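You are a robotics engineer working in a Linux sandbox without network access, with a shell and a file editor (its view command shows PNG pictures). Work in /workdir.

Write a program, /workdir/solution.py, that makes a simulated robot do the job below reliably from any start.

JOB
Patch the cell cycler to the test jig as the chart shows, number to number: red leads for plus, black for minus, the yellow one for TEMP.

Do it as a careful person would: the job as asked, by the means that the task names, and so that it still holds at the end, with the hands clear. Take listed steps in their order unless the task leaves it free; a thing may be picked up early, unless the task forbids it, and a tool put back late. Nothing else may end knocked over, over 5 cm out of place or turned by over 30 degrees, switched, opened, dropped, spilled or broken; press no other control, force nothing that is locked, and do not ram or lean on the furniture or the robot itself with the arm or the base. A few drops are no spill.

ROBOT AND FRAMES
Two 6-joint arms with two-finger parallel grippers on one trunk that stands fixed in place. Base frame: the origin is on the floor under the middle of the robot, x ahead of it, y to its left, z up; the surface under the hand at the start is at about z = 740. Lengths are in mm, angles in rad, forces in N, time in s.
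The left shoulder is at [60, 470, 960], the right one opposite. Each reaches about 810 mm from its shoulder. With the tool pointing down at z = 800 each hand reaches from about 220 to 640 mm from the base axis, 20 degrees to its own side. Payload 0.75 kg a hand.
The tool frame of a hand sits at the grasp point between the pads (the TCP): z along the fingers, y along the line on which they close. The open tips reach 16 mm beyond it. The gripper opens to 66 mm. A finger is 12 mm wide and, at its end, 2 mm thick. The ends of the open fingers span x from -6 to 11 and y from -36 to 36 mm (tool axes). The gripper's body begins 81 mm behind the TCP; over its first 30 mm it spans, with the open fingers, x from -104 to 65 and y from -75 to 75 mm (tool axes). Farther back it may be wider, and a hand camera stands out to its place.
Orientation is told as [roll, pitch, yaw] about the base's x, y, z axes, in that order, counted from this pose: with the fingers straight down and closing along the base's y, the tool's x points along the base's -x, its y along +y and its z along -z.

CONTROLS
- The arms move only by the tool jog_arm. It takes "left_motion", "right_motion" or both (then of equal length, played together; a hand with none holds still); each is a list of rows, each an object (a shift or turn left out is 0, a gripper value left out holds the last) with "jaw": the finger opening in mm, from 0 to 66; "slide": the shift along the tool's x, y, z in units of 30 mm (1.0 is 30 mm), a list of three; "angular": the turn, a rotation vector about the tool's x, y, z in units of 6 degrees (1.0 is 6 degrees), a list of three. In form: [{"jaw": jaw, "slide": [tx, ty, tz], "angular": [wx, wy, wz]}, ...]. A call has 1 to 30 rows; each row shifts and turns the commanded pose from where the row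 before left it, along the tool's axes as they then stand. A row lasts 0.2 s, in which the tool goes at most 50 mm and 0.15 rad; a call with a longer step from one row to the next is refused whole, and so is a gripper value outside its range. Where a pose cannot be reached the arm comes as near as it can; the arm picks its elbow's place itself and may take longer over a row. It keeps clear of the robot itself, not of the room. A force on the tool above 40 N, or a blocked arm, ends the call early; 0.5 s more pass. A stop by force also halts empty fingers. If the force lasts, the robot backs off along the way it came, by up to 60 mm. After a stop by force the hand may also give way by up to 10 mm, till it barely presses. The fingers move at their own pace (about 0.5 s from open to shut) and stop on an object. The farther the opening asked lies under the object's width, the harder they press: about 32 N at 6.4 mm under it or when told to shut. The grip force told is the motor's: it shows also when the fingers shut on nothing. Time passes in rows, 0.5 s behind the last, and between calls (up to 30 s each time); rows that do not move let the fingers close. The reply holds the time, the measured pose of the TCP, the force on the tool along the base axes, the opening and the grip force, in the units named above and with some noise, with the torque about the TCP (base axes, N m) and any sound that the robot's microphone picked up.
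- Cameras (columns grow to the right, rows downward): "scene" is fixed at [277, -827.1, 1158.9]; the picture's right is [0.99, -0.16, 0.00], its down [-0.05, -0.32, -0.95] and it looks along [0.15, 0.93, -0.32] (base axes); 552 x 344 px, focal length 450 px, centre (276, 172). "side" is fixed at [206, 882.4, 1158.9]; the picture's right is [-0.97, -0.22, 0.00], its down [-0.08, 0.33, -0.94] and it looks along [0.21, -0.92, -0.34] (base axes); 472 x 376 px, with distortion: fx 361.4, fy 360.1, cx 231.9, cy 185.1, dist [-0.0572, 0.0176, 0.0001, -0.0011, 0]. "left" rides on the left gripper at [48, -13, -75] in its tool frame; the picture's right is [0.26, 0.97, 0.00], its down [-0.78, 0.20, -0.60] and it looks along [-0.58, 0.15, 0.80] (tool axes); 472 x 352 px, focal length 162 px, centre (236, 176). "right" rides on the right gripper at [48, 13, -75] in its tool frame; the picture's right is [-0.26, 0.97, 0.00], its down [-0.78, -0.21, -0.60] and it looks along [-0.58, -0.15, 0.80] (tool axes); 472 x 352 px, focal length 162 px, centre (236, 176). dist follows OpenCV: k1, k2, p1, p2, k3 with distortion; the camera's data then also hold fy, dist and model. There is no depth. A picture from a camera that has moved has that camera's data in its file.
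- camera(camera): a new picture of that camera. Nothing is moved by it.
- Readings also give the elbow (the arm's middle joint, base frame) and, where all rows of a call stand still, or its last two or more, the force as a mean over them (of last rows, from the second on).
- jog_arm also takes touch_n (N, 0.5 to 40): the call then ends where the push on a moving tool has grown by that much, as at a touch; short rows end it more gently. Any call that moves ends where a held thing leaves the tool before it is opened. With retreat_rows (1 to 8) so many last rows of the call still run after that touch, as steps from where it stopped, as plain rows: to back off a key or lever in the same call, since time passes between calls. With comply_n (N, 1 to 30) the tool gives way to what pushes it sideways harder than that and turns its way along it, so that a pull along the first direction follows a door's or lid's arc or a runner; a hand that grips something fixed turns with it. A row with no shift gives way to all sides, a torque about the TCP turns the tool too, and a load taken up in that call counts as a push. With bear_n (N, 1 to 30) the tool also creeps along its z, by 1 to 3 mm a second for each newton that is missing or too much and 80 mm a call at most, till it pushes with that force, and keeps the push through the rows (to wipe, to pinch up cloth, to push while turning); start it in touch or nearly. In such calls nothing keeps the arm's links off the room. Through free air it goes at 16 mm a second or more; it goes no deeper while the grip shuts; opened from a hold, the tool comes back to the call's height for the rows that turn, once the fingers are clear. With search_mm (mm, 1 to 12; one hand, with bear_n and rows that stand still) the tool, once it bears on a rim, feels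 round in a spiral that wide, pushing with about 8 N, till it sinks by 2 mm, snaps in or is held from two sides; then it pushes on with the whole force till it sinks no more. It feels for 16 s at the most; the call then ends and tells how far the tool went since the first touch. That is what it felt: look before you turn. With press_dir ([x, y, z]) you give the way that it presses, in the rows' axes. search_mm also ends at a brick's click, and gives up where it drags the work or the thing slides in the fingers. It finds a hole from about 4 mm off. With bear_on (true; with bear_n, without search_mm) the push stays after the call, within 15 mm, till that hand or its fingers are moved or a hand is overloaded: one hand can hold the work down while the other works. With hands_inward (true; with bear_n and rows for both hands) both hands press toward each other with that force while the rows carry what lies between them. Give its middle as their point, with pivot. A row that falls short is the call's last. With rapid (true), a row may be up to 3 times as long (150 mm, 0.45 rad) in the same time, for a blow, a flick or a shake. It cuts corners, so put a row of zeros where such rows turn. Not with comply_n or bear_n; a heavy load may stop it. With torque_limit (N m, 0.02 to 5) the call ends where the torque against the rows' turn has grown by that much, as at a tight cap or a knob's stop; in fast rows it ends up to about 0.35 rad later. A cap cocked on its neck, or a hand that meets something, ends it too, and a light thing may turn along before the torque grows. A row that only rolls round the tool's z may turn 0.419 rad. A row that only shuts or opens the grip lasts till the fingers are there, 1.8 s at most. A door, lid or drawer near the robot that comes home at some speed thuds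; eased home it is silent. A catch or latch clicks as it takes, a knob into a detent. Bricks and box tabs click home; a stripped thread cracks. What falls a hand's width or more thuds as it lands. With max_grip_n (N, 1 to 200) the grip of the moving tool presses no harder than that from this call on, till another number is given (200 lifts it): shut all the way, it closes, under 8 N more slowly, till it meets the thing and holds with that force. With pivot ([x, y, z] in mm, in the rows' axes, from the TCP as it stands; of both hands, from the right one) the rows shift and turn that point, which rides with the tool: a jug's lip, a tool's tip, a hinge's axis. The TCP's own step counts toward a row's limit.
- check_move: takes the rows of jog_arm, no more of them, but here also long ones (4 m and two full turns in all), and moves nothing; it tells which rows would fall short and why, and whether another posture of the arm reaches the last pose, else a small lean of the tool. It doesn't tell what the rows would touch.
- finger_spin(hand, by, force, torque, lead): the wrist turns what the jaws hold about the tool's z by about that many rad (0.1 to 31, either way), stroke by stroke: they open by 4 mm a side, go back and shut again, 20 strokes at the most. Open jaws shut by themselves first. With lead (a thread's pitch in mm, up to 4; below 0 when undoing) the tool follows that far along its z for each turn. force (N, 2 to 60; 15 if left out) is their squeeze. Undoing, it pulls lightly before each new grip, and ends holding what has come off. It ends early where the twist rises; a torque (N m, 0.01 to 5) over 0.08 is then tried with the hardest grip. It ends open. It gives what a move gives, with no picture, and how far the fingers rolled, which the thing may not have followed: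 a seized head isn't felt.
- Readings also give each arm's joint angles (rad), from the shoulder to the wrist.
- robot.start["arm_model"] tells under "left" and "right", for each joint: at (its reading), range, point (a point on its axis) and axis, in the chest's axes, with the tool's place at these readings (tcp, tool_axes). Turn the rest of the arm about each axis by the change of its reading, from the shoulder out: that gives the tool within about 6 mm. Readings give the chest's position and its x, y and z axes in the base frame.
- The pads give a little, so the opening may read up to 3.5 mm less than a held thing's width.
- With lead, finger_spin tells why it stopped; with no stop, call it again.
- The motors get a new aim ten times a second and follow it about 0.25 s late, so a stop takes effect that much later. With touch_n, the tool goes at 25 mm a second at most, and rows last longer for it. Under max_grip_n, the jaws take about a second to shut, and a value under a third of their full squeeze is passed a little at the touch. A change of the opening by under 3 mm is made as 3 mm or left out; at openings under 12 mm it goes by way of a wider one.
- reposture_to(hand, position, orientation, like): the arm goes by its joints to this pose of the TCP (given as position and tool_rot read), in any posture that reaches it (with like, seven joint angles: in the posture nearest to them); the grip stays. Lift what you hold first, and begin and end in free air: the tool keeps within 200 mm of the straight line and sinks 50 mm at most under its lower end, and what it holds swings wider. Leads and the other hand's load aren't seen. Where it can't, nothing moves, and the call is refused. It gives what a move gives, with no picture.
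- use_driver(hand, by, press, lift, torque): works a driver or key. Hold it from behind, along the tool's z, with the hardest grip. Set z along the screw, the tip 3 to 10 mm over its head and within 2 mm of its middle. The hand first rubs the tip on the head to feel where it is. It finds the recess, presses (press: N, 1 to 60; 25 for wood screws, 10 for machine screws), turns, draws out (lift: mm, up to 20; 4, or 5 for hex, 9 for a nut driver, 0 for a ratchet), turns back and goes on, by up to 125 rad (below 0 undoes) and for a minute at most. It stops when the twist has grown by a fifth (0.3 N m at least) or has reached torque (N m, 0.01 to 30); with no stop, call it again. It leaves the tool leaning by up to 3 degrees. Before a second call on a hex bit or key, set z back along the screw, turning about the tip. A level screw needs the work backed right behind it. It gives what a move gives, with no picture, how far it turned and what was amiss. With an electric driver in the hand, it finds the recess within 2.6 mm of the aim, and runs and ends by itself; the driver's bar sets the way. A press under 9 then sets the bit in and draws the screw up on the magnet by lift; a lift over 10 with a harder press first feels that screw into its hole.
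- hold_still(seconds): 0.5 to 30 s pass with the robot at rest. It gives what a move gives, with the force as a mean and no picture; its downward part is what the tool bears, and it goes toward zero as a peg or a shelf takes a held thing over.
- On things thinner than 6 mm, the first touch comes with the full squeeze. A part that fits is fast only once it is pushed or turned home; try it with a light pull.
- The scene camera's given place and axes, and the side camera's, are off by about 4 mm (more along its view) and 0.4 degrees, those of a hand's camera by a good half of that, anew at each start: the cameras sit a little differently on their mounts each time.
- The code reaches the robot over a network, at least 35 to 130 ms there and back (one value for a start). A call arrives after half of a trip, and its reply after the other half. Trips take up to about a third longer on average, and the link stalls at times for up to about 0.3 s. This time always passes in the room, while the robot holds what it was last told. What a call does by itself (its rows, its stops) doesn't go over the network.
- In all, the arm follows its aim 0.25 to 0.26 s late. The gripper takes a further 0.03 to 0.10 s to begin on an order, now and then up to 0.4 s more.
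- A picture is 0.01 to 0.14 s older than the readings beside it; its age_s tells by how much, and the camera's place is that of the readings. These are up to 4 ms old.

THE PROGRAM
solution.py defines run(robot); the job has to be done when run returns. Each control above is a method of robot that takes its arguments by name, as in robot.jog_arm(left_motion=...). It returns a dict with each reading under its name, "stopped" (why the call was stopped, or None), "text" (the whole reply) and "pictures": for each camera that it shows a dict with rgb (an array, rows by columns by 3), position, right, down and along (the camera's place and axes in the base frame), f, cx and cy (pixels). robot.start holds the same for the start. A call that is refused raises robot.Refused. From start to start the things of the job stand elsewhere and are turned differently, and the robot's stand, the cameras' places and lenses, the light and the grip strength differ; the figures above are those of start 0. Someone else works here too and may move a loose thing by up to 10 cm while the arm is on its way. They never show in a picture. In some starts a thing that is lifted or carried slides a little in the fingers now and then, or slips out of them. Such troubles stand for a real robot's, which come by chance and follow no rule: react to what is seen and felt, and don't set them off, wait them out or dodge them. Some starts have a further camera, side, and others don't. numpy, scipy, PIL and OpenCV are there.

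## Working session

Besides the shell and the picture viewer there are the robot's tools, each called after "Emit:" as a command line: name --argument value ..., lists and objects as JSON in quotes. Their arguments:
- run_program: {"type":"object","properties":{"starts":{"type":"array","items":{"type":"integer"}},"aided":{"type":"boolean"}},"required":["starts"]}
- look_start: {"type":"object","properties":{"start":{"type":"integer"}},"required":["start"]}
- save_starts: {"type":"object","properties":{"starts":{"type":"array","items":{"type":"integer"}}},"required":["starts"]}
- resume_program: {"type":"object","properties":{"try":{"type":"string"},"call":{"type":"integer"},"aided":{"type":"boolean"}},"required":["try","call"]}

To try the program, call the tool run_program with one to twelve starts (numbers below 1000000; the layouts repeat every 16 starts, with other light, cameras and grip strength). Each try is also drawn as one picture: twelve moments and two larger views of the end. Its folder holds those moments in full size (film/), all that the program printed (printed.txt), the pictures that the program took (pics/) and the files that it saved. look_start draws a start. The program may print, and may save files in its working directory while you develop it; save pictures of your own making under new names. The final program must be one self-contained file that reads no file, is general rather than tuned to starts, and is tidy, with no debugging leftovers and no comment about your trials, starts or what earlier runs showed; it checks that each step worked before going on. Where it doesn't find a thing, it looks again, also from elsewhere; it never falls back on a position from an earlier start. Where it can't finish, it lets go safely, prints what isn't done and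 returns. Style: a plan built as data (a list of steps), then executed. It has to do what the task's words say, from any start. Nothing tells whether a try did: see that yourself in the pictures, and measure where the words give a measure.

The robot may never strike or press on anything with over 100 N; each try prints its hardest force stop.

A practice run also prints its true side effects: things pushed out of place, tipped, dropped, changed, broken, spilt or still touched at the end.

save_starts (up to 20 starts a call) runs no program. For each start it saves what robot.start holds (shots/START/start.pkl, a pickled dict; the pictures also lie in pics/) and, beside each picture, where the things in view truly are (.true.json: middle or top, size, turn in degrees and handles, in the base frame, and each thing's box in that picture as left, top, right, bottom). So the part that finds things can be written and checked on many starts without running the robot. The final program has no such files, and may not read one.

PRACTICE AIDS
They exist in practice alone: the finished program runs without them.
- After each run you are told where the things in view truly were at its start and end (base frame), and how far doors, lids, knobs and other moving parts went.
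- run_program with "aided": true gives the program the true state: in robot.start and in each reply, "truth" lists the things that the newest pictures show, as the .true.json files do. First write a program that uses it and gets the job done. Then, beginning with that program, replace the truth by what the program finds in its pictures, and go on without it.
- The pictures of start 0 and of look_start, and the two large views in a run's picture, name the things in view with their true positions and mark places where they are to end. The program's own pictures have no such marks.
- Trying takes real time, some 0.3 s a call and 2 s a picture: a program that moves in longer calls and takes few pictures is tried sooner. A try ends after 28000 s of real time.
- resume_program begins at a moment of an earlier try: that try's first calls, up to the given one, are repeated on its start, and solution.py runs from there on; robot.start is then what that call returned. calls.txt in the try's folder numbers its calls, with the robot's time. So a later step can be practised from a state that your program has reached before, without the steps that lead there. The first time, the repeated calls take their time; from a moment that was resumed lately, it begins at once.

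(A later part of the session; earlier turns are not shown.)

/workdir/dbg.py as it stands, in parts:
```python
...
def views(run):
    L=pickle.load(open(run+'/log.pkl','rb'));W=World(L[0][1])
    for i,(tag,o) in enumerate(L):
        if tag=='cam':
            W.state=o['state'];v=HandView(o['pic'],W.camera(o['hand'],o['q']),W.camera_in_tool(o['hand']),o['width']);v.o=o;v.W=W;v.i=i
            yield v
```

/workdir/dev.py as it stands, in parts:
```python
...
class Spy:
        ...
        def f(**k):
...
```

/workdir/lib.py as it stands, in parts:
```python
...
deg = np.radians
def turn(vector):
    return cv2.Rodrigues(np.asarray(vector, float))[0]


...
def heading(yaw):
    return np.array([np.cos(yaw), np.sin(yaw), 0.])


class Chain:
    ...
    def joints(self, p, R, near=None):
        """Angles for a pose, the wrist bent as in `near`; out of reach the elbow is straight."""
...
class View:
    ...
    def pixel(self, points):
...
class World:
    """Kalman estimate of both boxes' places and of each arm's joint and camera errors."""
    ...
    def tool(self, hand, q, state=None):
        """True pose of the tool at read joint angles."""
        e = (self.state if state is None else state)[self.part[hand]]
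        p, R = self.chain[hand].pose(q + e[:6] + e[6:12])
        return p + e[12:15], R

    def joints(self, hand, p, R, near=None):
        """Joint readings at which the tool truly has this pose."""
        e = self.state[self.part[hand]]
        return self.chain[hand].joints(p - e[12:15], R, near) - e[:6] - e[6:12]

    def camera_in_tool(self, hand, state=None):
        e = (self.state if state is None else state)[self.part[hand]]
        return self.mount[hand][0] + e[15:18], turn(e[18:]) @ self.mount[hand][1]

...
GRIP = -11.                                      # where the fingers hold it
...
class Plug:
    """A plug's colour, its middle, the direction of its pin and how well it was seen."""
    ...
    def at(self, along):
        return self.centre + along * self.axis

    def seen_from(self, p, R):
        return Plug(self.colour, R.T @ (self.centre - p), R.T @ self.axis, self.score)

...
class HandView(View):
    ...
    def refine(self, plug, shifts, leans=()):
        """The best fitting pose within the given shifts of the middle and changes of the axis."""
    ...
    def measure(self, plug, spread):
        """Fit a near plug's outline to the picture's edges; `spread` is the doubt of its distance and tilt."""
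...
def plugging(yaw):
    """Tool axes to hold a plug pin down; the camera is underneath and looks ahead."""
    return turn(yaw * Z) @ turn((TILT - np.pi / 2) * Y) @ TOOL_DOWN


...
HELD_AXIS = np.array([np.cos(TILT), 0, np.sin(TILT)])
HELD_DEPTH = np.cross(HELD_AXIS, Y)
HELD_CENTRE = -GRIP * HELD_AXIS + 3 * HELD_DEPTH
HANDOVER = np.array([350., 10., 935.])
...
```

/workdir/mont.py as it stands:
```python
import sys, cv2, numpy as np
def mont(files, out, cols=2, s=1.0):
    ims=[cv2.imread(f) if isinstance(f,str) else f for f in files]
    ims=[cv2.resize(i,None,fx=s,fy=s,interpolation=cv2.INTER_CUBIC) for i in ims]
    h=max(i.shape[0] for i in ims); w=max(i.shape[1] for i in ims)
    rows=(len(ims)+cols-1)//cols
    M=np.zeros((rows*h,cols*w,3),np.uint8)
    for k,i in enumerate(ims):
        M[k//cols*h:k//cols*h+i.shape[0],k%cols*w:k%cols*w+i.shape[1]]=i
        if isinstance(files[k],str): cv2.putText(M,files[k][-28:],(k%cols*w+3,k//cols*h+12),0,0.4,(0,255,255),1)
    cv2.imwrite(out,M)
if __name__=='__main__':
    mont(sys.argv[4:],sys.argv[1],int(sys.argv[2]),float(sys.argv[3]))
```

```bash
cd /workdir && cat dbg.py; python - <<'E'
import pickle
for r,a,b in (('029_start0',605,616),('029_start4',658,668)):
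    L=pickle.load(open('runs/%s/log.pkl'%r,'rb'))
    for i in range(a,b):
        t,o=L[i]
        print(r,i,t,(o.get('hand'),o.get('name'),o.get('where')) if t in('cam','fixed') else (o['time_s'],o['left_grip_width'],o['right_grip_width'],o['left_grasp_force'],o['right_grasp_force']))
E
python show.py 029_start0 3 1 607 610 612 613 772 774
```

```text
from lib import *
import pickle,time,glob,sys
from mont import mont
np.set_printoptions(precision=2,suppress=True,linewidth=200)
def draw(v,plugs,s=2,txt=None):
    im=cv2.resize(np.asarray(v.picture['rgb'])[...,::-1].copy(),None,fx=s,fy=s,interpolation=cv2.INTER_CUBIC)
    f=lambda u:tuple(np.round((np.asarray(u)+.5)*s-.5).astype(int).clip(-5000,5000).tolist())
    for p in plugs:
        ac=unit(np.cross(p.axis,p.centre-v.p))
        for a,t,_,_ in OUTLINE.reshape(-1,4):cv2.circle(im,f(v.pixel(p.at(a)+t*ac)),int(s>3),(255,255,0),-1)
        cv2.circle(im,f(v.pixel(p.at(26))),2,(255,0,255),-1);cv2.putText(im,'%s%d'%(p.colour[0],100*p.score),f(v.pixel(p.at(32))),0,.4,(0,255,255))
    if getattr(v,'W',None):
        for c in v.W.sockets():
            if v.depth(c)>20:
                for u in v.pixel(c+SOCKET_RADIUS*RING[::2]):cv2.circle(im,f(u),int(s>3),(0,255,0),-1)
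    if txt:cv2.putText(im,txt,(3,12),0,.45,(0,255,255))
    return im
def views(run):
    L=pickle.load(open(run+'/log.pkl','rb'));W=World(L[0][1])
    for i,(tag,o) in enumerate(L):
        if tag=='cam':
            W.state=o['state'];v=HandView(o['pic'],W.camera(o['hand'],o['q']),W.camera_in_tool(o['hand']),o['width']);v.o=o;v.W=W;v.i=i
            yield v
029_start0 605 cam ('left', None, 'take_other_end')
029_start0 606 jog_arm (999.6, 44.1, 10.1, 0.1, 31.5)
029_start0 607 cam ('left', None, 'take_other_end')
029_start0 608 jog_arm (1000.9, 7.8, 10.1, 32.1, 31.8)
029_start0 609 jog_arm (1001.9, 24.6, 10.1, 0.1, 32.0)
029_start0 610 fixed (None, 'scene', None)
029_start0 611 fixed (None, 'side', None)
029_start0 612 cam ('left', None, 'run')
029_start0 613 cam ('right', None, 'run')
029_start0 614 jog_arm (1003.1, 24.6, 10.1, 0.0, 31.3)
029_start0 615 jog_arm (1005.1, 24.6, 10.1, 0.1, 32.1)
029_start4 658 cam ('left', None, 'take_other_end')
029_start4 659 jog_arm (1046.2, 43.9, 10.3, 0.1, 32.9)
029_start4 660 cam ('left', None, 'take_other_end')
029_start4 661 jog_arm (1047.3, 8.4, 10.3, 32.6, 32.3)
029_start4 662 jog_arm (1048.2, 25.4, 10.3, 0.1, 32.5)
029_start4 663 fixed (None, 'scene', None)
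029_start4 664 fixed (None, 'side', None)
029_start4 665 cam ('left', None, 'run')
029_start4 666 cam ('right', None, 'run')
029_start4 667 jog_arm (1049.3, 25.4, 10.3, 0.0, 33.2)
```

View /workdir/v/m.png

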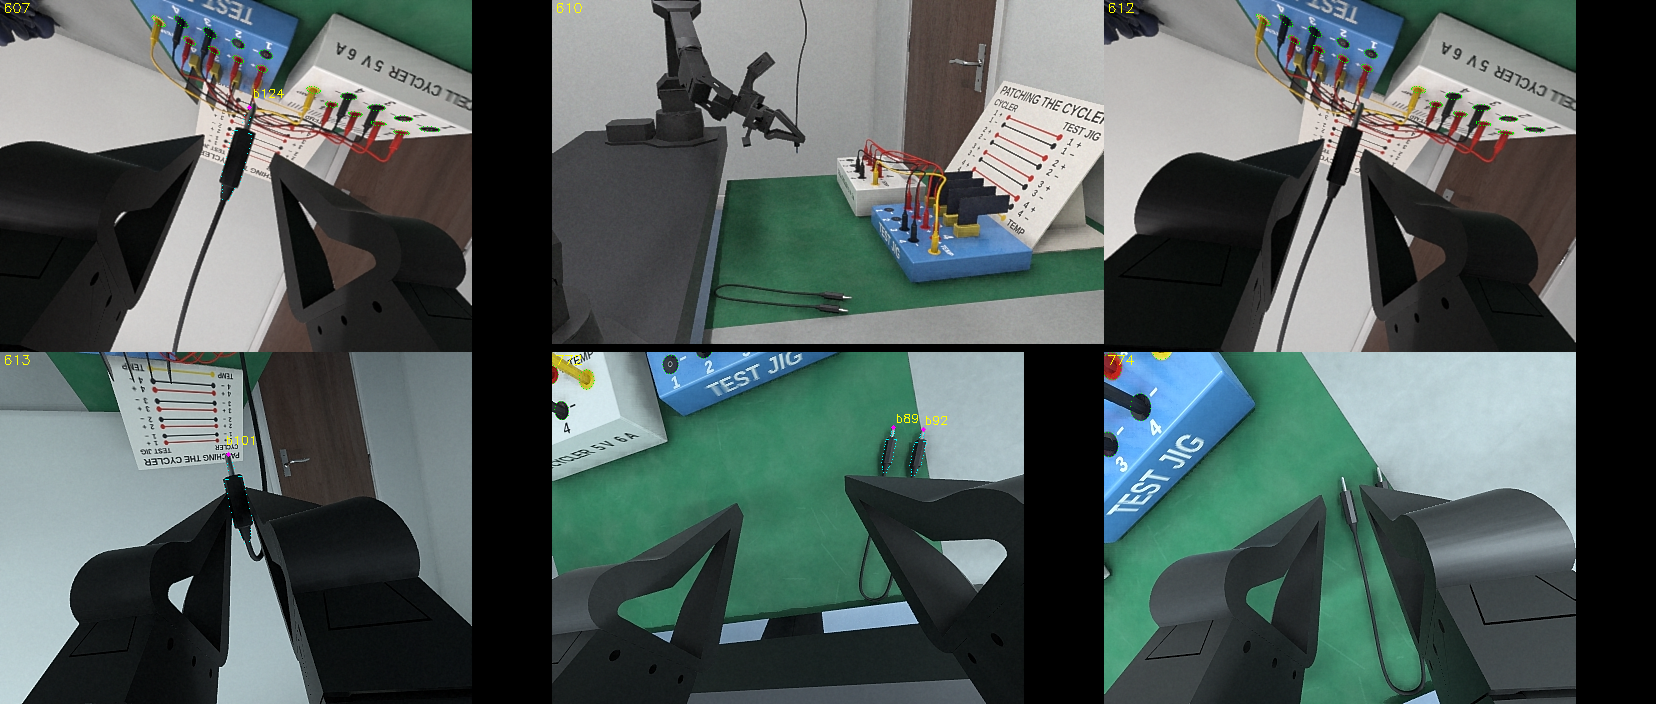

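```bash
cd /workdir && cat > t14.py <<'E'
from dbg import *
def h(p):return np.array([p.centre@HELD_AXIS,p.centre[1],p.centre@HELD_DEPTH,p.axis[1]*57,p.axis@HELD_DEPTH*57])
np.set_printoptions(precision=1,suppress=True,linewidth=200)
rows=[]
for run in sorted(glob.glob('runs/029*')):
    last={};seq=[]
    for v in views(run):
        o=v.o
        if o['where']=='take_other_end' and o['found']:
            p=Plug(**o['found'][-1]);T=v.W.tool(o['hand'],o['q'])
            m=v.measure(p,(4,.1));m2=v.measure(m,(4,.1))
            seq.append((v.i,p,m,m2,T));last[o['hand']]=seq[-3:]
        elif o['where']=='check_grip' and o['hand'] in last:
            S=last.pop(o['hand']);v.p,v.R=v.W.camera_in_tool(o['hand']);hp=Plug(**o['held'])
            g=v.measure(v.refine(hp,[4*hp.axis,3*Y],.03*Y),(4,.1));g=v.measure(g,(4,.1))
            T=S[-1][4]
            print(run[-1],S[-1][0],o['hand'][0],hp.colour[0],'w',o['width'],'follow',h(S[-1][1].seen_from(*T))[[0,2,4]],'meas',*[h(s[3].seen_from(*T))[[0,2,4]] for s in S],'held',h(g)[[0,2,4]])
E
python t14.py
```

```text
0 49 r r w 9.9 follow [8.5 2.1 0.2] meas [ 7.5 -0.5  1.3] [ 7.7 -0.5  1.9] [ 7.7 -0.4  1.2] held [7.7 0.1 1.5]
0 115 r r w 9.9 follow [6.1 2.3 0.4] meas [5.7 0.3 1.4] [5.8 0.  2.7] [5.6 0.9 0.8] held [5.7 0.9 1.8]
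0 199 r r w 9.9 follow [7.4 5.  0.8] meas [6.7 1.2 3. ] [6.6 1.6 3.9] [6.6 1.3 3.6] held [6.5 1.9 2.2]
0 274 l r w 10.1 follow [10.4  1.7  0.3] meas [9.8 0.7 1.3] [ 9.7 -0.6  1.8] [9.6 0.2 1.1] held [ 9.2  0.9 -0.2]
0 341 r y w 9.9 follow [7.3 1.4 0.3] meas [ 6.9 -0.9 -2.4] [ 6.8  0.  -1. ] [6.9 0.1 0.2] held [ 6.7  0.6 -0.2]
0 399 r y w 10.4 follow [7.4 3.1 0.3] meas [ 6.5 -0.2  1.3] [6.7 0.7 0.6] [6.6 0.  0.9] held [6.2 0.4 1.4]
0 465 r b w 9.9 follow [11.6  3.3 -0.1] meas [10.7  1.5  0.1] [10.6  1.5 -1. ] [10.7  1.6 -0.3] held [10.8  2.4 -1.3]
0 533 r b w 9.9 follow [ 8.6  5.6 -0.5] meas [15.7  4.9 -1.2] [ 8.2  1.6 -2.7] [ 8.2  1.5 -1.7] held [ 9.1  1.9 -3. ]
0 628 l b w 10.4 follow [8.8 1.9 0.3] meas [ 8.3 -0.1  6.4] [8.5 0.4 2.8] [8.3 0.7 3. ] held [8.  1.5 2.3]
0 716 l b w 9.9 follow [9.1 2.4 0. ] meas [ 8.4 -1.6 -2.4] [ 8.4 -1.  -2.1] [ 8.5 -0.4 -1.8] held [ 8.1 -0.2 -2.5]
1 48 r r w 10.2 follow [11.2  2.2  0.2] meas [11.   0.1 -0.8] [10.7 -0.1 -0.3] [10.2  0.2 -0.4] held [10.6  0.3 -0.5]
1 116 r r w 9.9 follow [11.7  2.8  0.1] meas [10.8  0.9  0.5] [10.7  0.9 -1.1] [10.7  0.6 -1.3] held [12.   0.9 -1.3]
1 184 r r w 9.9 follow [10.2  2.2 -0.2] meas [ 9.5  0.2 -1.2] [ 9.5 -0.1 -0.6] [ 9.5  0.5 -1. ] held [ 9.8  0.6 -1.1]
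1 261 l r w 9.9 follow [6.6 4.  0.4] meas [6.2 0.2 2.3] [6.  0.4 3. ] [ 6.1  1.7 -2.9] held [5.4 1.5 1. ]
1 329 r y w 9.9 follow [10.6  5.6 -0.1] meas [10.   1.3  4.8] [10.   3.3  0.4] [ 9.8  2.8 -0.8] held [10.4  3.9  0.5]
1 394 r b w 9.9 follow [9.8 2.9 0.2] meas [ 8.8 -0.3 -2.6] [ 8.8  0.3 -1.6] [ 8.9 -0.  -0.7] held [ 8.9  1.6 -2.7]
1 489 l b w 10.2 follow [10.7  6.6 -0.3] meas [10.   2.9 -0.7] [ 9.6  1.6 -0.2] [ 9.7  2.2 -1.6] held [10.6  3.7 -4.1]
1 570 r b w 9.9 follow [8.6 1.4 0.1] meas [ 8.2 -2.1 -2.3] [ 7.8 -1.2  0.4] [ 8.  -1.2  0.1] held [ 7.9  0.1 -0.6]
1 645 l b w 9.9 follow [10.2  2.5  0.4] meas [ 9.3  2.3 -1.8] [9.2 2.7 1.8] [ 9.6  2.4 -7.1] held [9.  3.3 1.1]
1 720 l b w 10.2 follow [10.3  2.5  1.1] meas [ 9.6 -0.8 -3.6] [9.5 1.7 5.7] [ 9.6 -1.2 -5.7] held [9.8 2.  7.4]
2 50 r r w 10.2 follow [8.6 2.5 0.1] meas [ 8.   0.7 -1.8] [ 8.1  0.3 -1. ] [ 8.2  0.7 -1.2] held [ 8.1  1.2 -0.5]
2 119 r r w 9.8 follow [9.1 3.  0.4] meas [ 7.8 -0.2  1.2] [ 7.9 -0.  -0.3] [ 7.9 -0.4  0.5] held [7.9 0.7 0.9]
2 185 r r w 10.2 follow [11.8  3.7  0.2] meas [10.9  1.8 -0.4] [11.1  2.  -0.7] [11.4  2.1  0.3] held [11.8  2.7 -1. ]
2 260 l r w 10.0 follow [ 7.1  5.4 -0.2] meas [ 6.2  0.7 -2.1] [ 6.2 -0.8  0.9] [6.3 0.2 0.7] held [ 6.2  0.1 -0.2]
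2 357 r y w 10.2 follow [6.5 4.1 0.6] meas [ 5.8 -0.8  5.4] [5.7 2.  0. ] [ 5.9 -0.4  4. ] held [5.8 3.2 0.5]
2 429 r b w 10.0 follow [5.  4.5 0.7] meas [4.3 1.8 2.1] [4.1 1.5 1.4] [4.4 1.9 2. ] held [4.7 3.6 0.3]
2 455 r b w 9.8 follow [8.9 2.9 0.1] meas [ 7.6 -1.   0.7] [ 7.4 -0.9  0.5] [ 7.7 -0.6 -0.3] held [ 7.8 -0.3 -1.1]
2 536 r b w 10.2 follow [6.6 5.3 0.6] meas [5.5 1.6 2.1] [5.8 1.6 1.4] [5.7 1.5 1.4] held [ 6.   1.2 -0.5]
2 631 l b w 10.2 follow [ 7.5  5.5 -0.3] meas [ 6.5  0.9 -4.6] [ 6.4  1.2 -2. ] [ 6.5  2.1 -2.9] held [ 6.8  2.7 -3.9]
2 712 l b w 10.2 follow [7.9 4.  0.8] meas [ 7.1  2.  -1.4] [ 7.2  1.5 -6.5] [ 6.5 -2.1 -7.5] held [ 6.3  3.  -0.5]
4 49 r r w 10.3 follow [8.8 4.  0.3] meas [7.9 1.3 0.3] [ 8.   0.8 -0.7] [8.  0.6 0.5] held [7.9 0.3 0.9]
4 120 r r w 9.9 follow [11.6  4.8 -0.3] meas [10.6  0.1  2.1] [10.4  1.  -0.2] [10.5  0.5  1.5] held [10.9  1.5  0.1]
4 194 r r w 10.3 follow [10.3  4.2 -0.2] meas [ 9.4 -0.8 -3.5] [ 9.4  1.3 -0.4] [ 9.6  1.4 -0.1] held [9.9 1.6 0.2]
4 269 l r w 10.1 follow [9.3 3.  0.4] meas [ 8.8 -0.2  2.2] [8.9 0.1 2.6] [ 8.7 -0.4  2. ] held [ 8.5 -0.6 -0.2]
4 340 r y w 10.3 follow [7.4 3.7 0.3] meas [6.8 0.8 3.3] [6.9 0.4 2.3] [6.7 0.5 1.9] held [6.3 1.6 1.9]
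4 409 r b w 10.3 follow [ 9.5  5.  -0.5] meas [ 8.6  1.4 -2.3] [ 8.6  1.2 -1.7] [ 8.6  1.3 -2.5] held [ 8.3  2.4 -3. ]
4 485 r b w 10.1 follow [9.7 2.6 0.2] meas [ 9.  -1.6 -3. ] [ 9.  -0.4  0.2] [ 8.7 -0.2 -0.5] held [ 9.3  1.6 -2.2]
4 582 l b w 10.3 follow [7.1 7.1 0.2] meas [ 6.   2.3 -0.4] [ 6.1  1.4 -2.4] [ 6.2  1.5 -2.8] held [ 6.3  2.5 -3.8]
4 681 l b w 10.3 follow [12.5  6.3 -0.4] meas [11.1 -0.4 -6.9] [11.   0.2 -5.4] [11.2  0.5 -5.5] held [11.6  1.9 -5.4]
4 797 l b w 10.3 follow [9.7 4.7 0.4] meas [8.8 1.5 5.5] [ 8.4 -0.  -5.3] [ 8.7 -0.4 -6.9] held [8.7 2.7 2.2]
6 48 r r w 10.4 follow [11.2  3.4  0.2] meas [10.7 -0.6  2.7] [10.6  0.4  1.5] [10.6  0.5  2.4] held [10.9 -0.2  2.5]
6 117 r r w 10.1 follow [8.2 3.5 0.1] meas [7.6 1.  0.8] [7.8 1.1 0.2] [7.7 1.4 0.3] held [7.9 1.9 0.7]
6 188 r r w 9.9 follow [9.6 2.8 0.1] meas [ 8.8  0.2 -1. ] [ 8.9  0.8 -1.1] [ 9.   0.4 -0.2] held [ 9.1  1.4 -1. ]
6 264 l r w 10.4 follow [6.2 4.4 0.3] meas [5.1 1.3 1.3] [5.2 0.9 0.7] [5.4 1.1 0.9] held [ 5.6  1.9 -0.2]
6 333 r y w 10.4 follow [9.8 4.8 0.2] meas [9.1 1.1 2.9] [9.4 0.7 2.2] [9.3 2.7 0.1] held [9.2 2.2 1. ]
6 404 r b w 10.4 follow [8.4 5.7 0.9] meas [7.8 0.  3.6] [ 7.8  0.3 -0.5] [ 7.5 -0.6  4.7] held [ 7.5 -0.3  5.1]
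6 473 r b w 10.1 follow [9.4 3.1 0.2] meas [ 8.7 -1.1 -2.3] [8.6 1.1 0.6] [8.7 0.7 0.4] held [ 8.6  1.6 -0.1]
6 551 l b w 10.4 follow [ 6.6  6.1 -0.2] meas [5.1 3.2 2.7] [ 5.8  3.4 -5.8] [5.7 4.  2. ] held [5.9 4.6 1.2]
6 629 l b w 10.1 follow [7.9 4.8 0.8] meas [6.4 1.  0.3] [6.6 1.3 2.3] [ 6.7  0.8 -0.7] held [6.4 1.2 1.1]
7 49 r r w 9.9 follow [9.  2.7 0.4] meas [8.7 0.1 2.1] [ 8.5 -0.3  2.3] [8.5 0.4 2. ] held [8.7 1.3 1. ]
7 115 r r w 10.2 follow [8.1 2.7 0. ] meas [7.8 0.2 2. ] [7.6 0.6 0.7] [7.7 1.1 0.7] held [7.8 1.4 0.9]
7 183 r r w 9.8 follow [11.8  2.  -0.3] meas [11.1 -0.8 -0. ] [11.3 -1.   1.1] [11.1 -0.4  0.6] held [10.7  0.5  0.3]
7 283 r r w 10.2 follow [10.6  2.6  0. ] meas [ 9.8  1.1 -0.6] [9.7 0.5 0.3] [9.7 0.2 0. ] held [9.6 1.  0.4]
7 360 l r w 10.2 follow [ 8.  -2.2  0.3] meas [ 8.2 -0.2  2. ] [ 7.8 -0.8  1.7] [8.  1.1 3.8] held [7.9 1.5 0.6]
7 460 r y w 10.3 follow [10.6  2.2 -0.1] meas [10.2  0.1  1.5] [10.2  0.2  0.1] [10.2  0.4  1. ] held [10.2  1.1 -0.3]
7 535 r b w 10.3 follow [11.   4.   0.8] meas [10.5 -1.4 -0.1] [10.4  0.4 10.1] [11.6  6.3 11.2] held [12.9  8.1 10.1]
7 619 r b w 10.2 follow [11.6  4.6  0.2] meas [10.5  0.6 -1.1] [10.5  0.6 -0.6] [10.4  0.7 -1.1] held [10.6  1.4 -0.9]
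7 730 r b w 10.3 follow [11.9  4.8  0.4] meas [11.   2.8  0.7] [10.8  2.   0.9] [10.6  1.9  1. ] held [10.6  2.2  0.2]
7 813 l b w 9.8 follow [11.7  0.9  0.2] meas [12.4 -7.8 -5.8] [11.7 -0.6  6.4] [11.5 -0.6  3.5] held [12.2 -1.1  4.4]
7 885 l b w 9.9 follow [11.1  1.7 -0.4] meas [ 9.9 -2.  -2.7] [ 9.8 -1.6 -3.5] [10.  -1.2 -2.9] held [10.4 -0.5 -3.8]
```

```bash
cd /workdir && grep -h 'real s' runs/029*/printed.txt | tr '\n' ' '; python show.py 029_start7 | tr ' ' '\n' | awk -F: '$1>700 && $1<730' | tr '\n' ' '; python show.py 029_start2 | tr ' ' '\n' | awk -F: '$1>780 && $1<835' | tr '\n' ' '; python show.py 029_start7 3 1 707 709 712 && cp v/m.png v/a.png; python show.py 029_start2 3 1 797 799 808 && python -c "
import cv2,numpy as np
a,b=cv2.imread('v/a.png'),cv2.imread('v/m.png');w=max(a.shape[1],b.shape[1]);f=lambda x:np.pad(x,((0,0),(0,w-x.shape[1]),(0,0)));cv2.imwrite('v/m.png',np.vstack([f(a),f(b)]))"
```

```text
real s 2039 real s 2059 real s 2272 real s 2426 real s 1793 real s 2700 707:r.find_hang 709:r.find_hang 711:r.take_othe 712:scene 713:side 714:l.run 715:r.run 722:r.find_hang 724:r.find_hang 726:r.take_othe 728:r.take_othe 782:r.sweep 784:scene 785:side 786:l.run 787:r.run 797:r.find_hang 799:r.find_hang 801:r.find_hang 803:r.find_hang 805:r.find_hang 807:r.find_hang 808:scene 809:side 810:l.run 811:r.run 818:r.find_hang 820:r.find_hang 822:r.find_hang 824:r.find_hang 826:r.find_hang 828:r.find_hang 829:scene 830:side 831:l.run 832:r.run 833:scene 834:side 
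```

View /workdir/v/m.png

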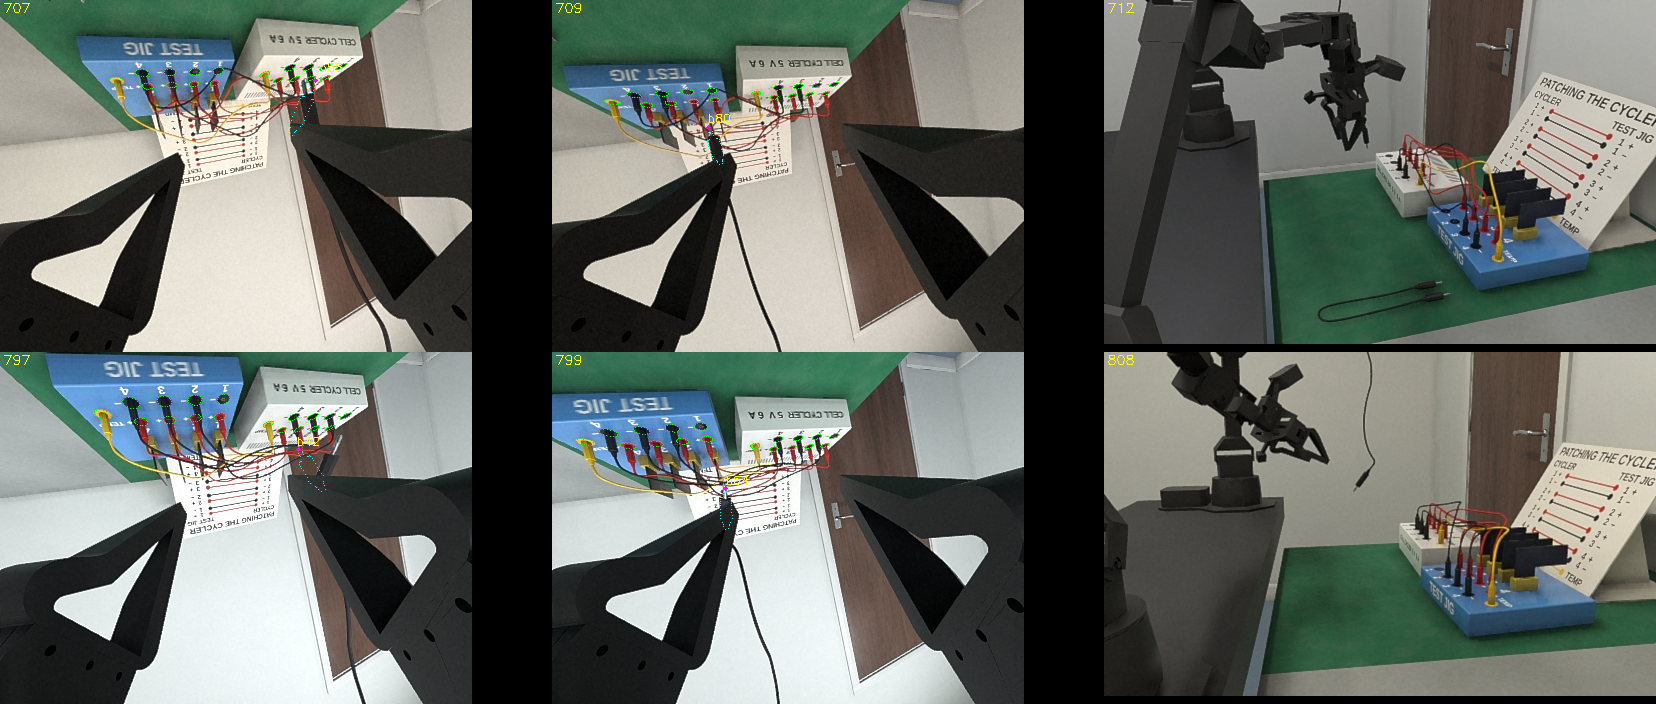

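```bash
cd /workdir && grep -h ' hang ' runs/029*/printed.txt | sed -E 's/.*\] ([0-9.]+) \[.*/\1/' | sort | tr '\n' ' '; echo; grep -h ' hang ' runs/029*/printed.txt | sed -E 's/ *hang [0-9]+ //; s/\] [0-9.]+ \[.*/]/' | tr -d '[]' | awk '{printf "%d,%d,%d/%d,%d  ",$1,$2,$3,$4,$5}'; echo; sed -n '/^== 1- take_lead/,$p' runs/029_start7/printed.txt | grep -v wipe | cut -c1-150 | head -40; python show.py 029_start7 3 1 821 821! 833! 893 893! 905!
```

```text
0.39 0.39 0.43 0.43 0.43 0.46 0.46 0.47 0.49 0.5 0.53 0.58 0.59 0.61 0.68 0.69 0.69 0.71 0.71 0.72 0.72 0.73 0.76 0.79 0.8 0.8 0.8 0.81 0.81 0.82 0.83 0.84 0.84 0.84 0.85 0.86 0.86 0.86 0.86 0.87 0.87 0.88 0.88 0.88 0.89 0.9 0.9 0.9 0.9 0.9 0.9 0.91 0.91 0.92 0.92 0.93 0.93 0.94 0.95 0.96 0.97 0.97 0.97 0.97 0.98 1.0 1.0 1.01 1.01 1.02 1.06 1.06 1.07 1.12 1.16 
357,9,943/0,1  347,14,940/0,4  349,13,940/0,1  349,6,939/0,-2  353,6,938/1,1  357,7,938/4,10  351,7,941/0,2  357,12,941/3,11  353,9,939/6,-7  354,11,937/-2,0  355,7,934/5,-14  350,7,939/1,1  346,7,938/2,3  347,9,938/2,4  349,5,940/0,-1  346,2,936/1,1  347,2,937/2,3  358,11,955/-31,-11  346,11,941/0,0  348,8,940/-4,1  350,4,940/-4,4  353,7,944/1,1  350,11,941/0,0  351,13,938/1,2  346,10,936/0,-4  348,7,941/2,0  347,8,940/0,-1  351,7,940/5,9  382,12,931/9,9  332,18,905/34,-31  345,13,942/0,0  346,11,940/1,-5  346,6,938/-1,0  370,14,949/27,7  310,21,917/8,39  397,15,944/5,10  381,13,945/26,10  309,20,917/5,41  397,15,943/5,10  351,9,942/0,0  348,15,939/0,2  350,15,943/1,2  349,5,938/-1,0  351,8,939/0,1  350,11,941/2,4  358,14,937/-52,6  294,25,921/42,-16  349,14,940/1,1  347,7,941/3,-4  364,7,938/2,-9  362,7,932/7,-13  350,1,941/-1,1  349,8,943/0,0  346,10,937/0,2  348,13,939/2,2  350,8,938/0,-2  348,4,936/0,0  345,8,939/-2,0  347,14,937/1,0  349,13,940/-2,-4  350,6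,938/0,0  350,13,941/0,1  354,8,942/6,10  347,14,944/0,2  358,2,937/6,-3  336,12,941/-4,17  352,8,941/1,1  350,8,948/-11,-5  385,16,930/20,14  334,14,915/23,-14  350,16,947/1,2  362,7,943/-45,0  360,14,937/1,0  346,8,941/-2,2  352,11,938/7,-14  
== 1- take_lead 779
  lying 783 []
  lying 789 [([459, -203, 746], 1, 0.99), ([458, -170, 746], 1, 0.95)]
  merit [(-203, 0.75), (-170, 1.24)]
  lying 791 [([458, -169, 746], 2, 0.83)]
  lying 793 [([458, -169, 746], 1, 0.94)]
  down -4.5 [ 448.  -168.7  755.3] [-5.4 -5.7  9.4]
  grip right (array([10. ,  0. , 10.1, -0. ,  0.5]), 0.94) 10.0
  rose 1.0461638269395053
== 1- take_other_end 801
  hang 805 [346.7   8.4 941.3] [-2.7  2.5] 0.8 [] 0.3
  follow 809 [342.8   9.4 940.6] [-4.   1.  -0.7] [-3.1  0.8] 1.24
  follow 811 [348.7   8.4 940.8] [ 5.9 -1.   0.2] [-3.3 -0.7] 1.3
  follow 813 [347.8   8.6 941.6] [-0.9  0.2  0.9] [-3.2  0.1] 1.21
  grip left (array([11.7,  0. ,  0.9, -0. ,  0.2]), 1.21) 9.8
== 1- regrip 814
== 1- carry 814
  check 818 left (array([12.3, -0.2, -1.2, -3.8,  1.8]), 0.8) 9.8
  check 819 right (array([ 9.2, -0. ,  8.1, -0.3,  0. ]), 0.68) 9.9
== 1- plug_in 820
  check 821 left (array([12.2, -0.2, -1.4, -3.7,  1.8]), 0.87) 9.8
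  check 833 left (array([12. , -0.3, -1.7, -2.5, -0.1]), 0.87) 9.8
  check 848 left (array([11.8,  0.1, -0.8,  0.1, -1.2]), 0.82) 9.9
MISHAP 1- 865 866 the pin did not find 1- of the cycler
== 1- take_lead 871
== 1- take_other_end 871
== 1- regrip 871
  hang 877 [352.1  11.8 938.6] [  7.8 -14. ] 1.07 [] 0.2
  follow 881 [356.7  12.9 938.8] [4.7 1.2 0.2] [  7.5 -12.8] 1.2
  follow 883 [354.   13.  938.9] [-2.7  0.   0.1] [  7.2 -11.4] 1.26
  follow 885 [354.3  12.7 938.7] [ 0.3 -0.2 -0.1] [  7.2 -11.3] 1.27
  grip left (array([11.1,  0. ,  1.7,  0. , -0.4]), 1.27) 10.0
== 1- carry 886
  check 890 left (array([10.4, -0. ,  0. ,  3. , -1.6]), 0.85) 9.9
  check 891 right (array([ 9.3, -0.1,  8.5,  0.3,  0. ]), 0.7) 10.3
== 1- plug_in 892
  check 893 left (array([10.3, -0. , -0.3,  3. , -1.7]), 0.79) 9.9
  check 905 left (array([10. , -0.1, -0.3, -0.3, -5.4]), 0.76) 10.0
  check 920 left (array([  9.8,  -0.1,  -0.4,  -0.3, -12.1]), 0.72) 10.0
MISHAP 1- 937 938 the pin did not find 1- of the cycler
```

View /workdir/v/m.png

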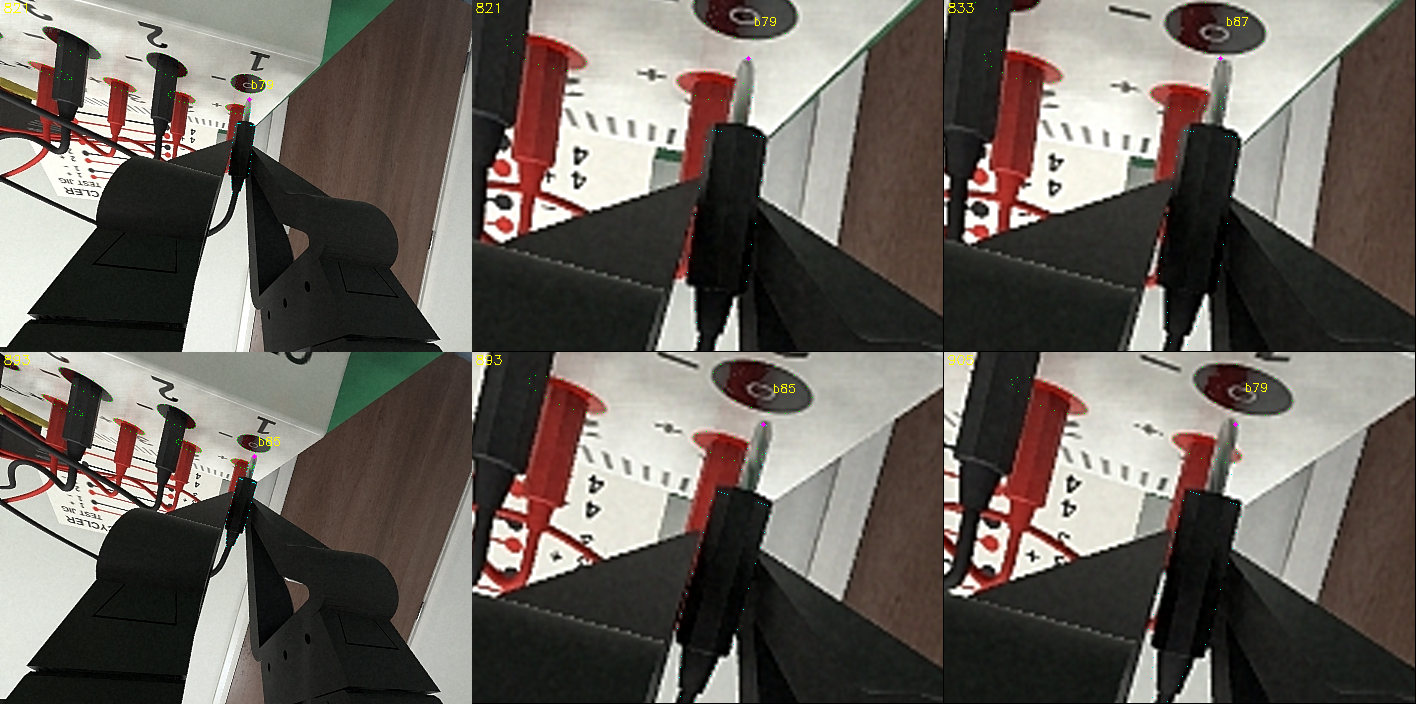

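```bash
cd /workdir && cat > t15.py <<'E'
from dbg import *
for v in views('runs/029_start0'):
    if v.i==774:
        u=v.pixel(np.array([390,-228,745.6]));print(u)
        x,y=u.astype(int);c=v.rgb[y-40:y+40,x-40:x+40]
        print(v.rgb[y,x-9:x+9].astype(int).tolist())
        a=cv2.resize(c[...,::-1].astype(np.uint8),None,fx=6,fy=6,interpolation=0)
        b=cv2.resize((255*np.nan_to_num(v.like['black'],nan=.3)[y-40:y+40,x-40:x+40]).astype(np.uint8),None,fx=6,fy=6,interpolation=0)
        cv2.imwrite('v/m.png',np.hstack([a,np.dstack([b]*3)]))
        p=v.refine(Plug('black',np.array([390,-228,745.6]),heading(deg(-21))),[3*X,3*Y],.1*Y);print(vars(p))
L=pickle.load(open('runs/029_start0/log.pkl','rb'));print(L[0][1]['arm_model']['left']['range'])
E
python t15.py; grep -h ' lying ' runs/029*/printed.txt | grep -oE ', [01]\.[0-9]+\)' | tr -d ',) ' | sort | head -60 | tr '\n' ' '
```

```text
[245.14 152.35]
[[33, 68, 53], [38, 66, 55], [23, 39, 35], [40, 50, 50], [49, 54, 58], [48, 52, 56], [41, 47, 51], [23, 31, 34], [145, 153, 159], [121, 132, 139], [119, 130, 137], [127, 137, 143], [127, 138, 142], [25, 37, 39], [29, 50, 45], [68, 100, 87], [52, 92, 75], [53, 95, 77]]
{'colour': 'black', 'centre': array([ 390.74, -227.95,  745.6 ]), 'axis': array([ 0.94, -0.35,  0.  ]), 'score': np.float32(0.8808041)}
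[[-3.05433, 3.05433], [-1.81514, 1.22173], [0.0, 0.0], [0.03491, 3.10669], [-3.05433, 3.05433], [-1.8326, 2.19911], [-3.05433, 3.05433]]
0.58 0.6 0.6 0.67 0.73 0.73 0.75 0.76 0.76 0.77 0.78 0.78 0.79 0.8 0.8 0.8 0.81 0.81 0.81 0.82 0.82 0.83 0.83 0.83 0.83 0.84 0.84 0.84 0.84 0.84 0.85 0.85 0.85 0.85 0.86 0.86 0.86 0.86 0.87 0.87 0.87 0.87 0.87 0.87 0.88 0.88 0.88 0.88 0.88 0.88 0.89 0.89 0.89 0.89 0.89 0.89 0.89 0.89 0.89 0.9 
```

View /workdir/v/m.png

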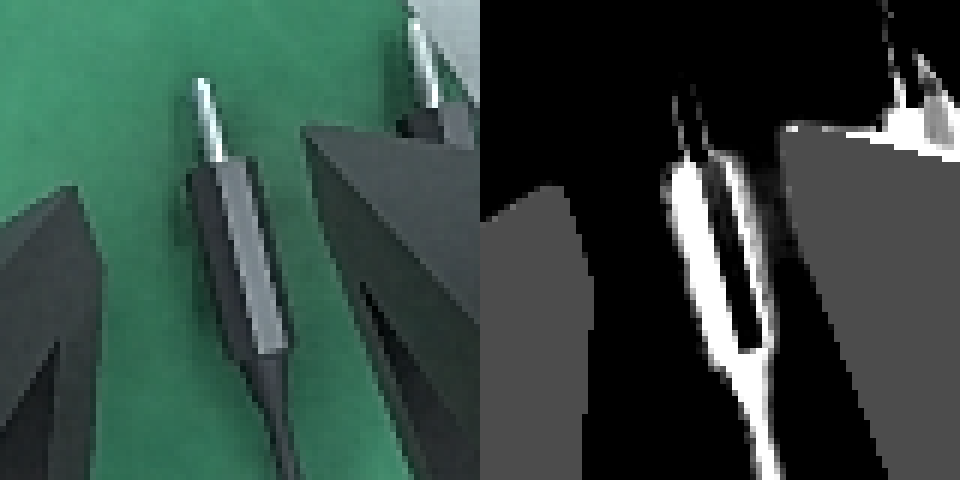

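```bash
cd /workdir && cp -r src old/src_029 && cat > t15.py <<'E'
from dbg import *
L=pickle.load(open('runs/029_start0/log.pkl','rb'));W=World(L[0][1]);c=W.chain['right']
for dip in (0,.2,.4,.7):
  for yaw in (-.3,0,.45,.9,1.2):
    R=plugging(yaw)@turn(dip*Y);p=HANDOVER-R@(HELD_CENTRE+55*HELD_DEPTH);print(dip,yaw,p.round(),c.joints(p,R),R[:,2])
for s in (-1,1):
    f=turn(.45*Z);p=HANDOVER+f@[-55,70*s,45];print(p,c.joints(p,f@plugging(0)))
print('park',c.joints(np.array([330,-250,930]),plugging(0)))
E
python t15.py
```

```text
0 -0.3 [295.  27. 946.] [ 1.44  0.81  0.98 -0.97  1.58  1.85] [ 0.8  -0.25 -0.54]
0 0 [292.  10. 946.] [ 1.44  0.57  1.44 -1.08  1.23  1.88] [ 0.84  0.   -0.54]
0 0.45 [298. -15. 946.] [ 1.35  0.3   1.88 -1.36  0.73  1.89] [ 0.76  0.36 -0.54]
0 0.9 [314. -35. 946.] [ 1.11  0.16  2.1  -2.11  0.21  2.23] [ 0.52  0.66 -0.54]
0 1.2 [329. -44. 946.] [ 0.91  0.17  2.09  1.94  0.26 -2.11] [ 0.3   0.78 -0.54]
0.2 -0.3 [298.  26. 957.] [ 1.38  0.76  0.94 -0.79  1.56  1.74] [ 0.68 -0.21 -0.7 ]
0.2 0 [295.  10. 957.] [ 1.38  0.53  1.35 -0.84  1.22  1.67] [ 0.71  0.   -0.7 ]
0.2 0.45 [301. -14. 957.] [ 1.29  0.28  1.75 -0.91  0.74  1.43] [ 0.64  0.31 -0.7 ]
0.2 0.9 [316. -33. 957.] [ 1.1   0.16  1.94 -0.49  0.3   0.61] [ 0.44  0.56 -0.7 ]
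0.2 1.2 [330. -41. 957.] [ 0.94  0.16  1.93  0.61  0.33 -0.78] [ 0.26  0.67 -0.7 ]
0.4 -0.3 [303.  25. 968.] [ 1.32  0.73  0.87 -0.59  1.57  1.63] [ 0.54 -0.17 -0.83]
0.4 0 [301.  10. 968.] [ 1.31  0.53  1.23 -0.6   1.27  1.46] [ 0.56  0.   -0.83]
0.4 0.45 [306. -11. 968.] [ 1.23  0.31  1.57 -0.54  0.88  1.05] [ 0.5   0.24 -0.83]
0.4 0.9 [319. -28. 968.] [ 1.08  0.21  1.73 -0.17  0.62  0.29] [ 0.35  0.44 -0.83]
0.4 1.2 [332. -36. 968.] [ 0.96  0.22  1.72  0.23  0.64 -0.38] [ 0.2   0.52 -0.83]
0.7 -0.3 [314.  21. 981.] [ 1.2   0.74  0.72 -0.3   1.65  1.47] [ 0.28 -0.09 -0.96]
0.7 0 [313.  10. 981.] [ 1.19  0.6   0.98 -0.27  1.45  1.2 ] [ 0.29  0.   -0.96]
0.7 0.45 [316.  -6. 981.] [ 1.14  0.45  1.22 -0.2   1.24  0.73] [ 0.26  0.13 -0.96]
0.7 0.9 [327. -19. 981.] [ 1.05  0.39  1.32 -0.05  1.14  0.17] [ 0.18  0.23 -0.96]
0.7 1.2 [336. -25. 981.] [ 0.99  0.39  1.32  0.07  1.14 -0.23] [ 0.11  0.27 -0.96]
[330.92 -76.95 980.  ] [ 1.21  0.1   2.04 -1.36  0.63  1.79]
[270.03  49.11 980.  ] [ 1.44  0.42  1.57 -1.15  0.87  1.66]
park [ 1.13 -0.06  2.47 -1.44  0.87  2.24]
```

```bash
cd /workdir && cat > t14.py <<'E'
from dbg import *
np.set_printoptions(precision=2,suppress=True,linewidth=200)
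def h(p):return p.at(GRIP)@HELD_DEPTH
rows=[]
for run in sorted(glob.glob('runs/029*')):
    last={};seq=[]
    for v in views(run):
        o=v.o
        if o['where']=='take_other_end' and o['found']:
            p=Plug(**o['found'][-1]);T=v.W.tool(o['hand'],o['q'])
            m=v.measure(p,(4,.1));n=v.measure(p,(4,.03))
            seq.append((T,p,m,v.measure(m,(4,.1)),n,v.measure(n,(4,.03))));last[o['hand']]=seq[-3:]
        elif o['where']=='check_grip' and o['hand'] in last:
            S=last.pop(o['hand']);v.p,v.R=v.W.camera_in_tool(o['hand']);hp=Plug(**o['held'])
            g=v.measure(v.refine(hp,[4*hp.axis,3*Y],.03*Y),(4,.1));g=v.measure(g,(4,.1))
            rows.append([[h(x.seen_from(*S[-1][0]))-h(g) for x in s[1:]] for s in S])
r=np.array(rows);print(r.mean(0),r.std(0),abs(r-r.mean(0)).max(0),sep='\n')
E
python t14.py
```

```text
[[ 2.78 -1.07 -1.2  -0.97 -1.15]
 [ 1.81 -0.89 -0.94 -0.86 -0.92]
 [ 1.99 -0.72 -0.77 -0.67 -0.78]]
[[1.79 1.49 1.45 1.38 1.44]
 [1.31 1.21 1.21 1.16 1.18]
 [1.55 0.84 0.92 0.72 0.79]]
[[5.72 6.4  6.28 6.44 6.5 ]
 [4.87 6.74 6.71 6.38 6.64]
 [5.6  3.33 3.44 1.84 3.07]]
```

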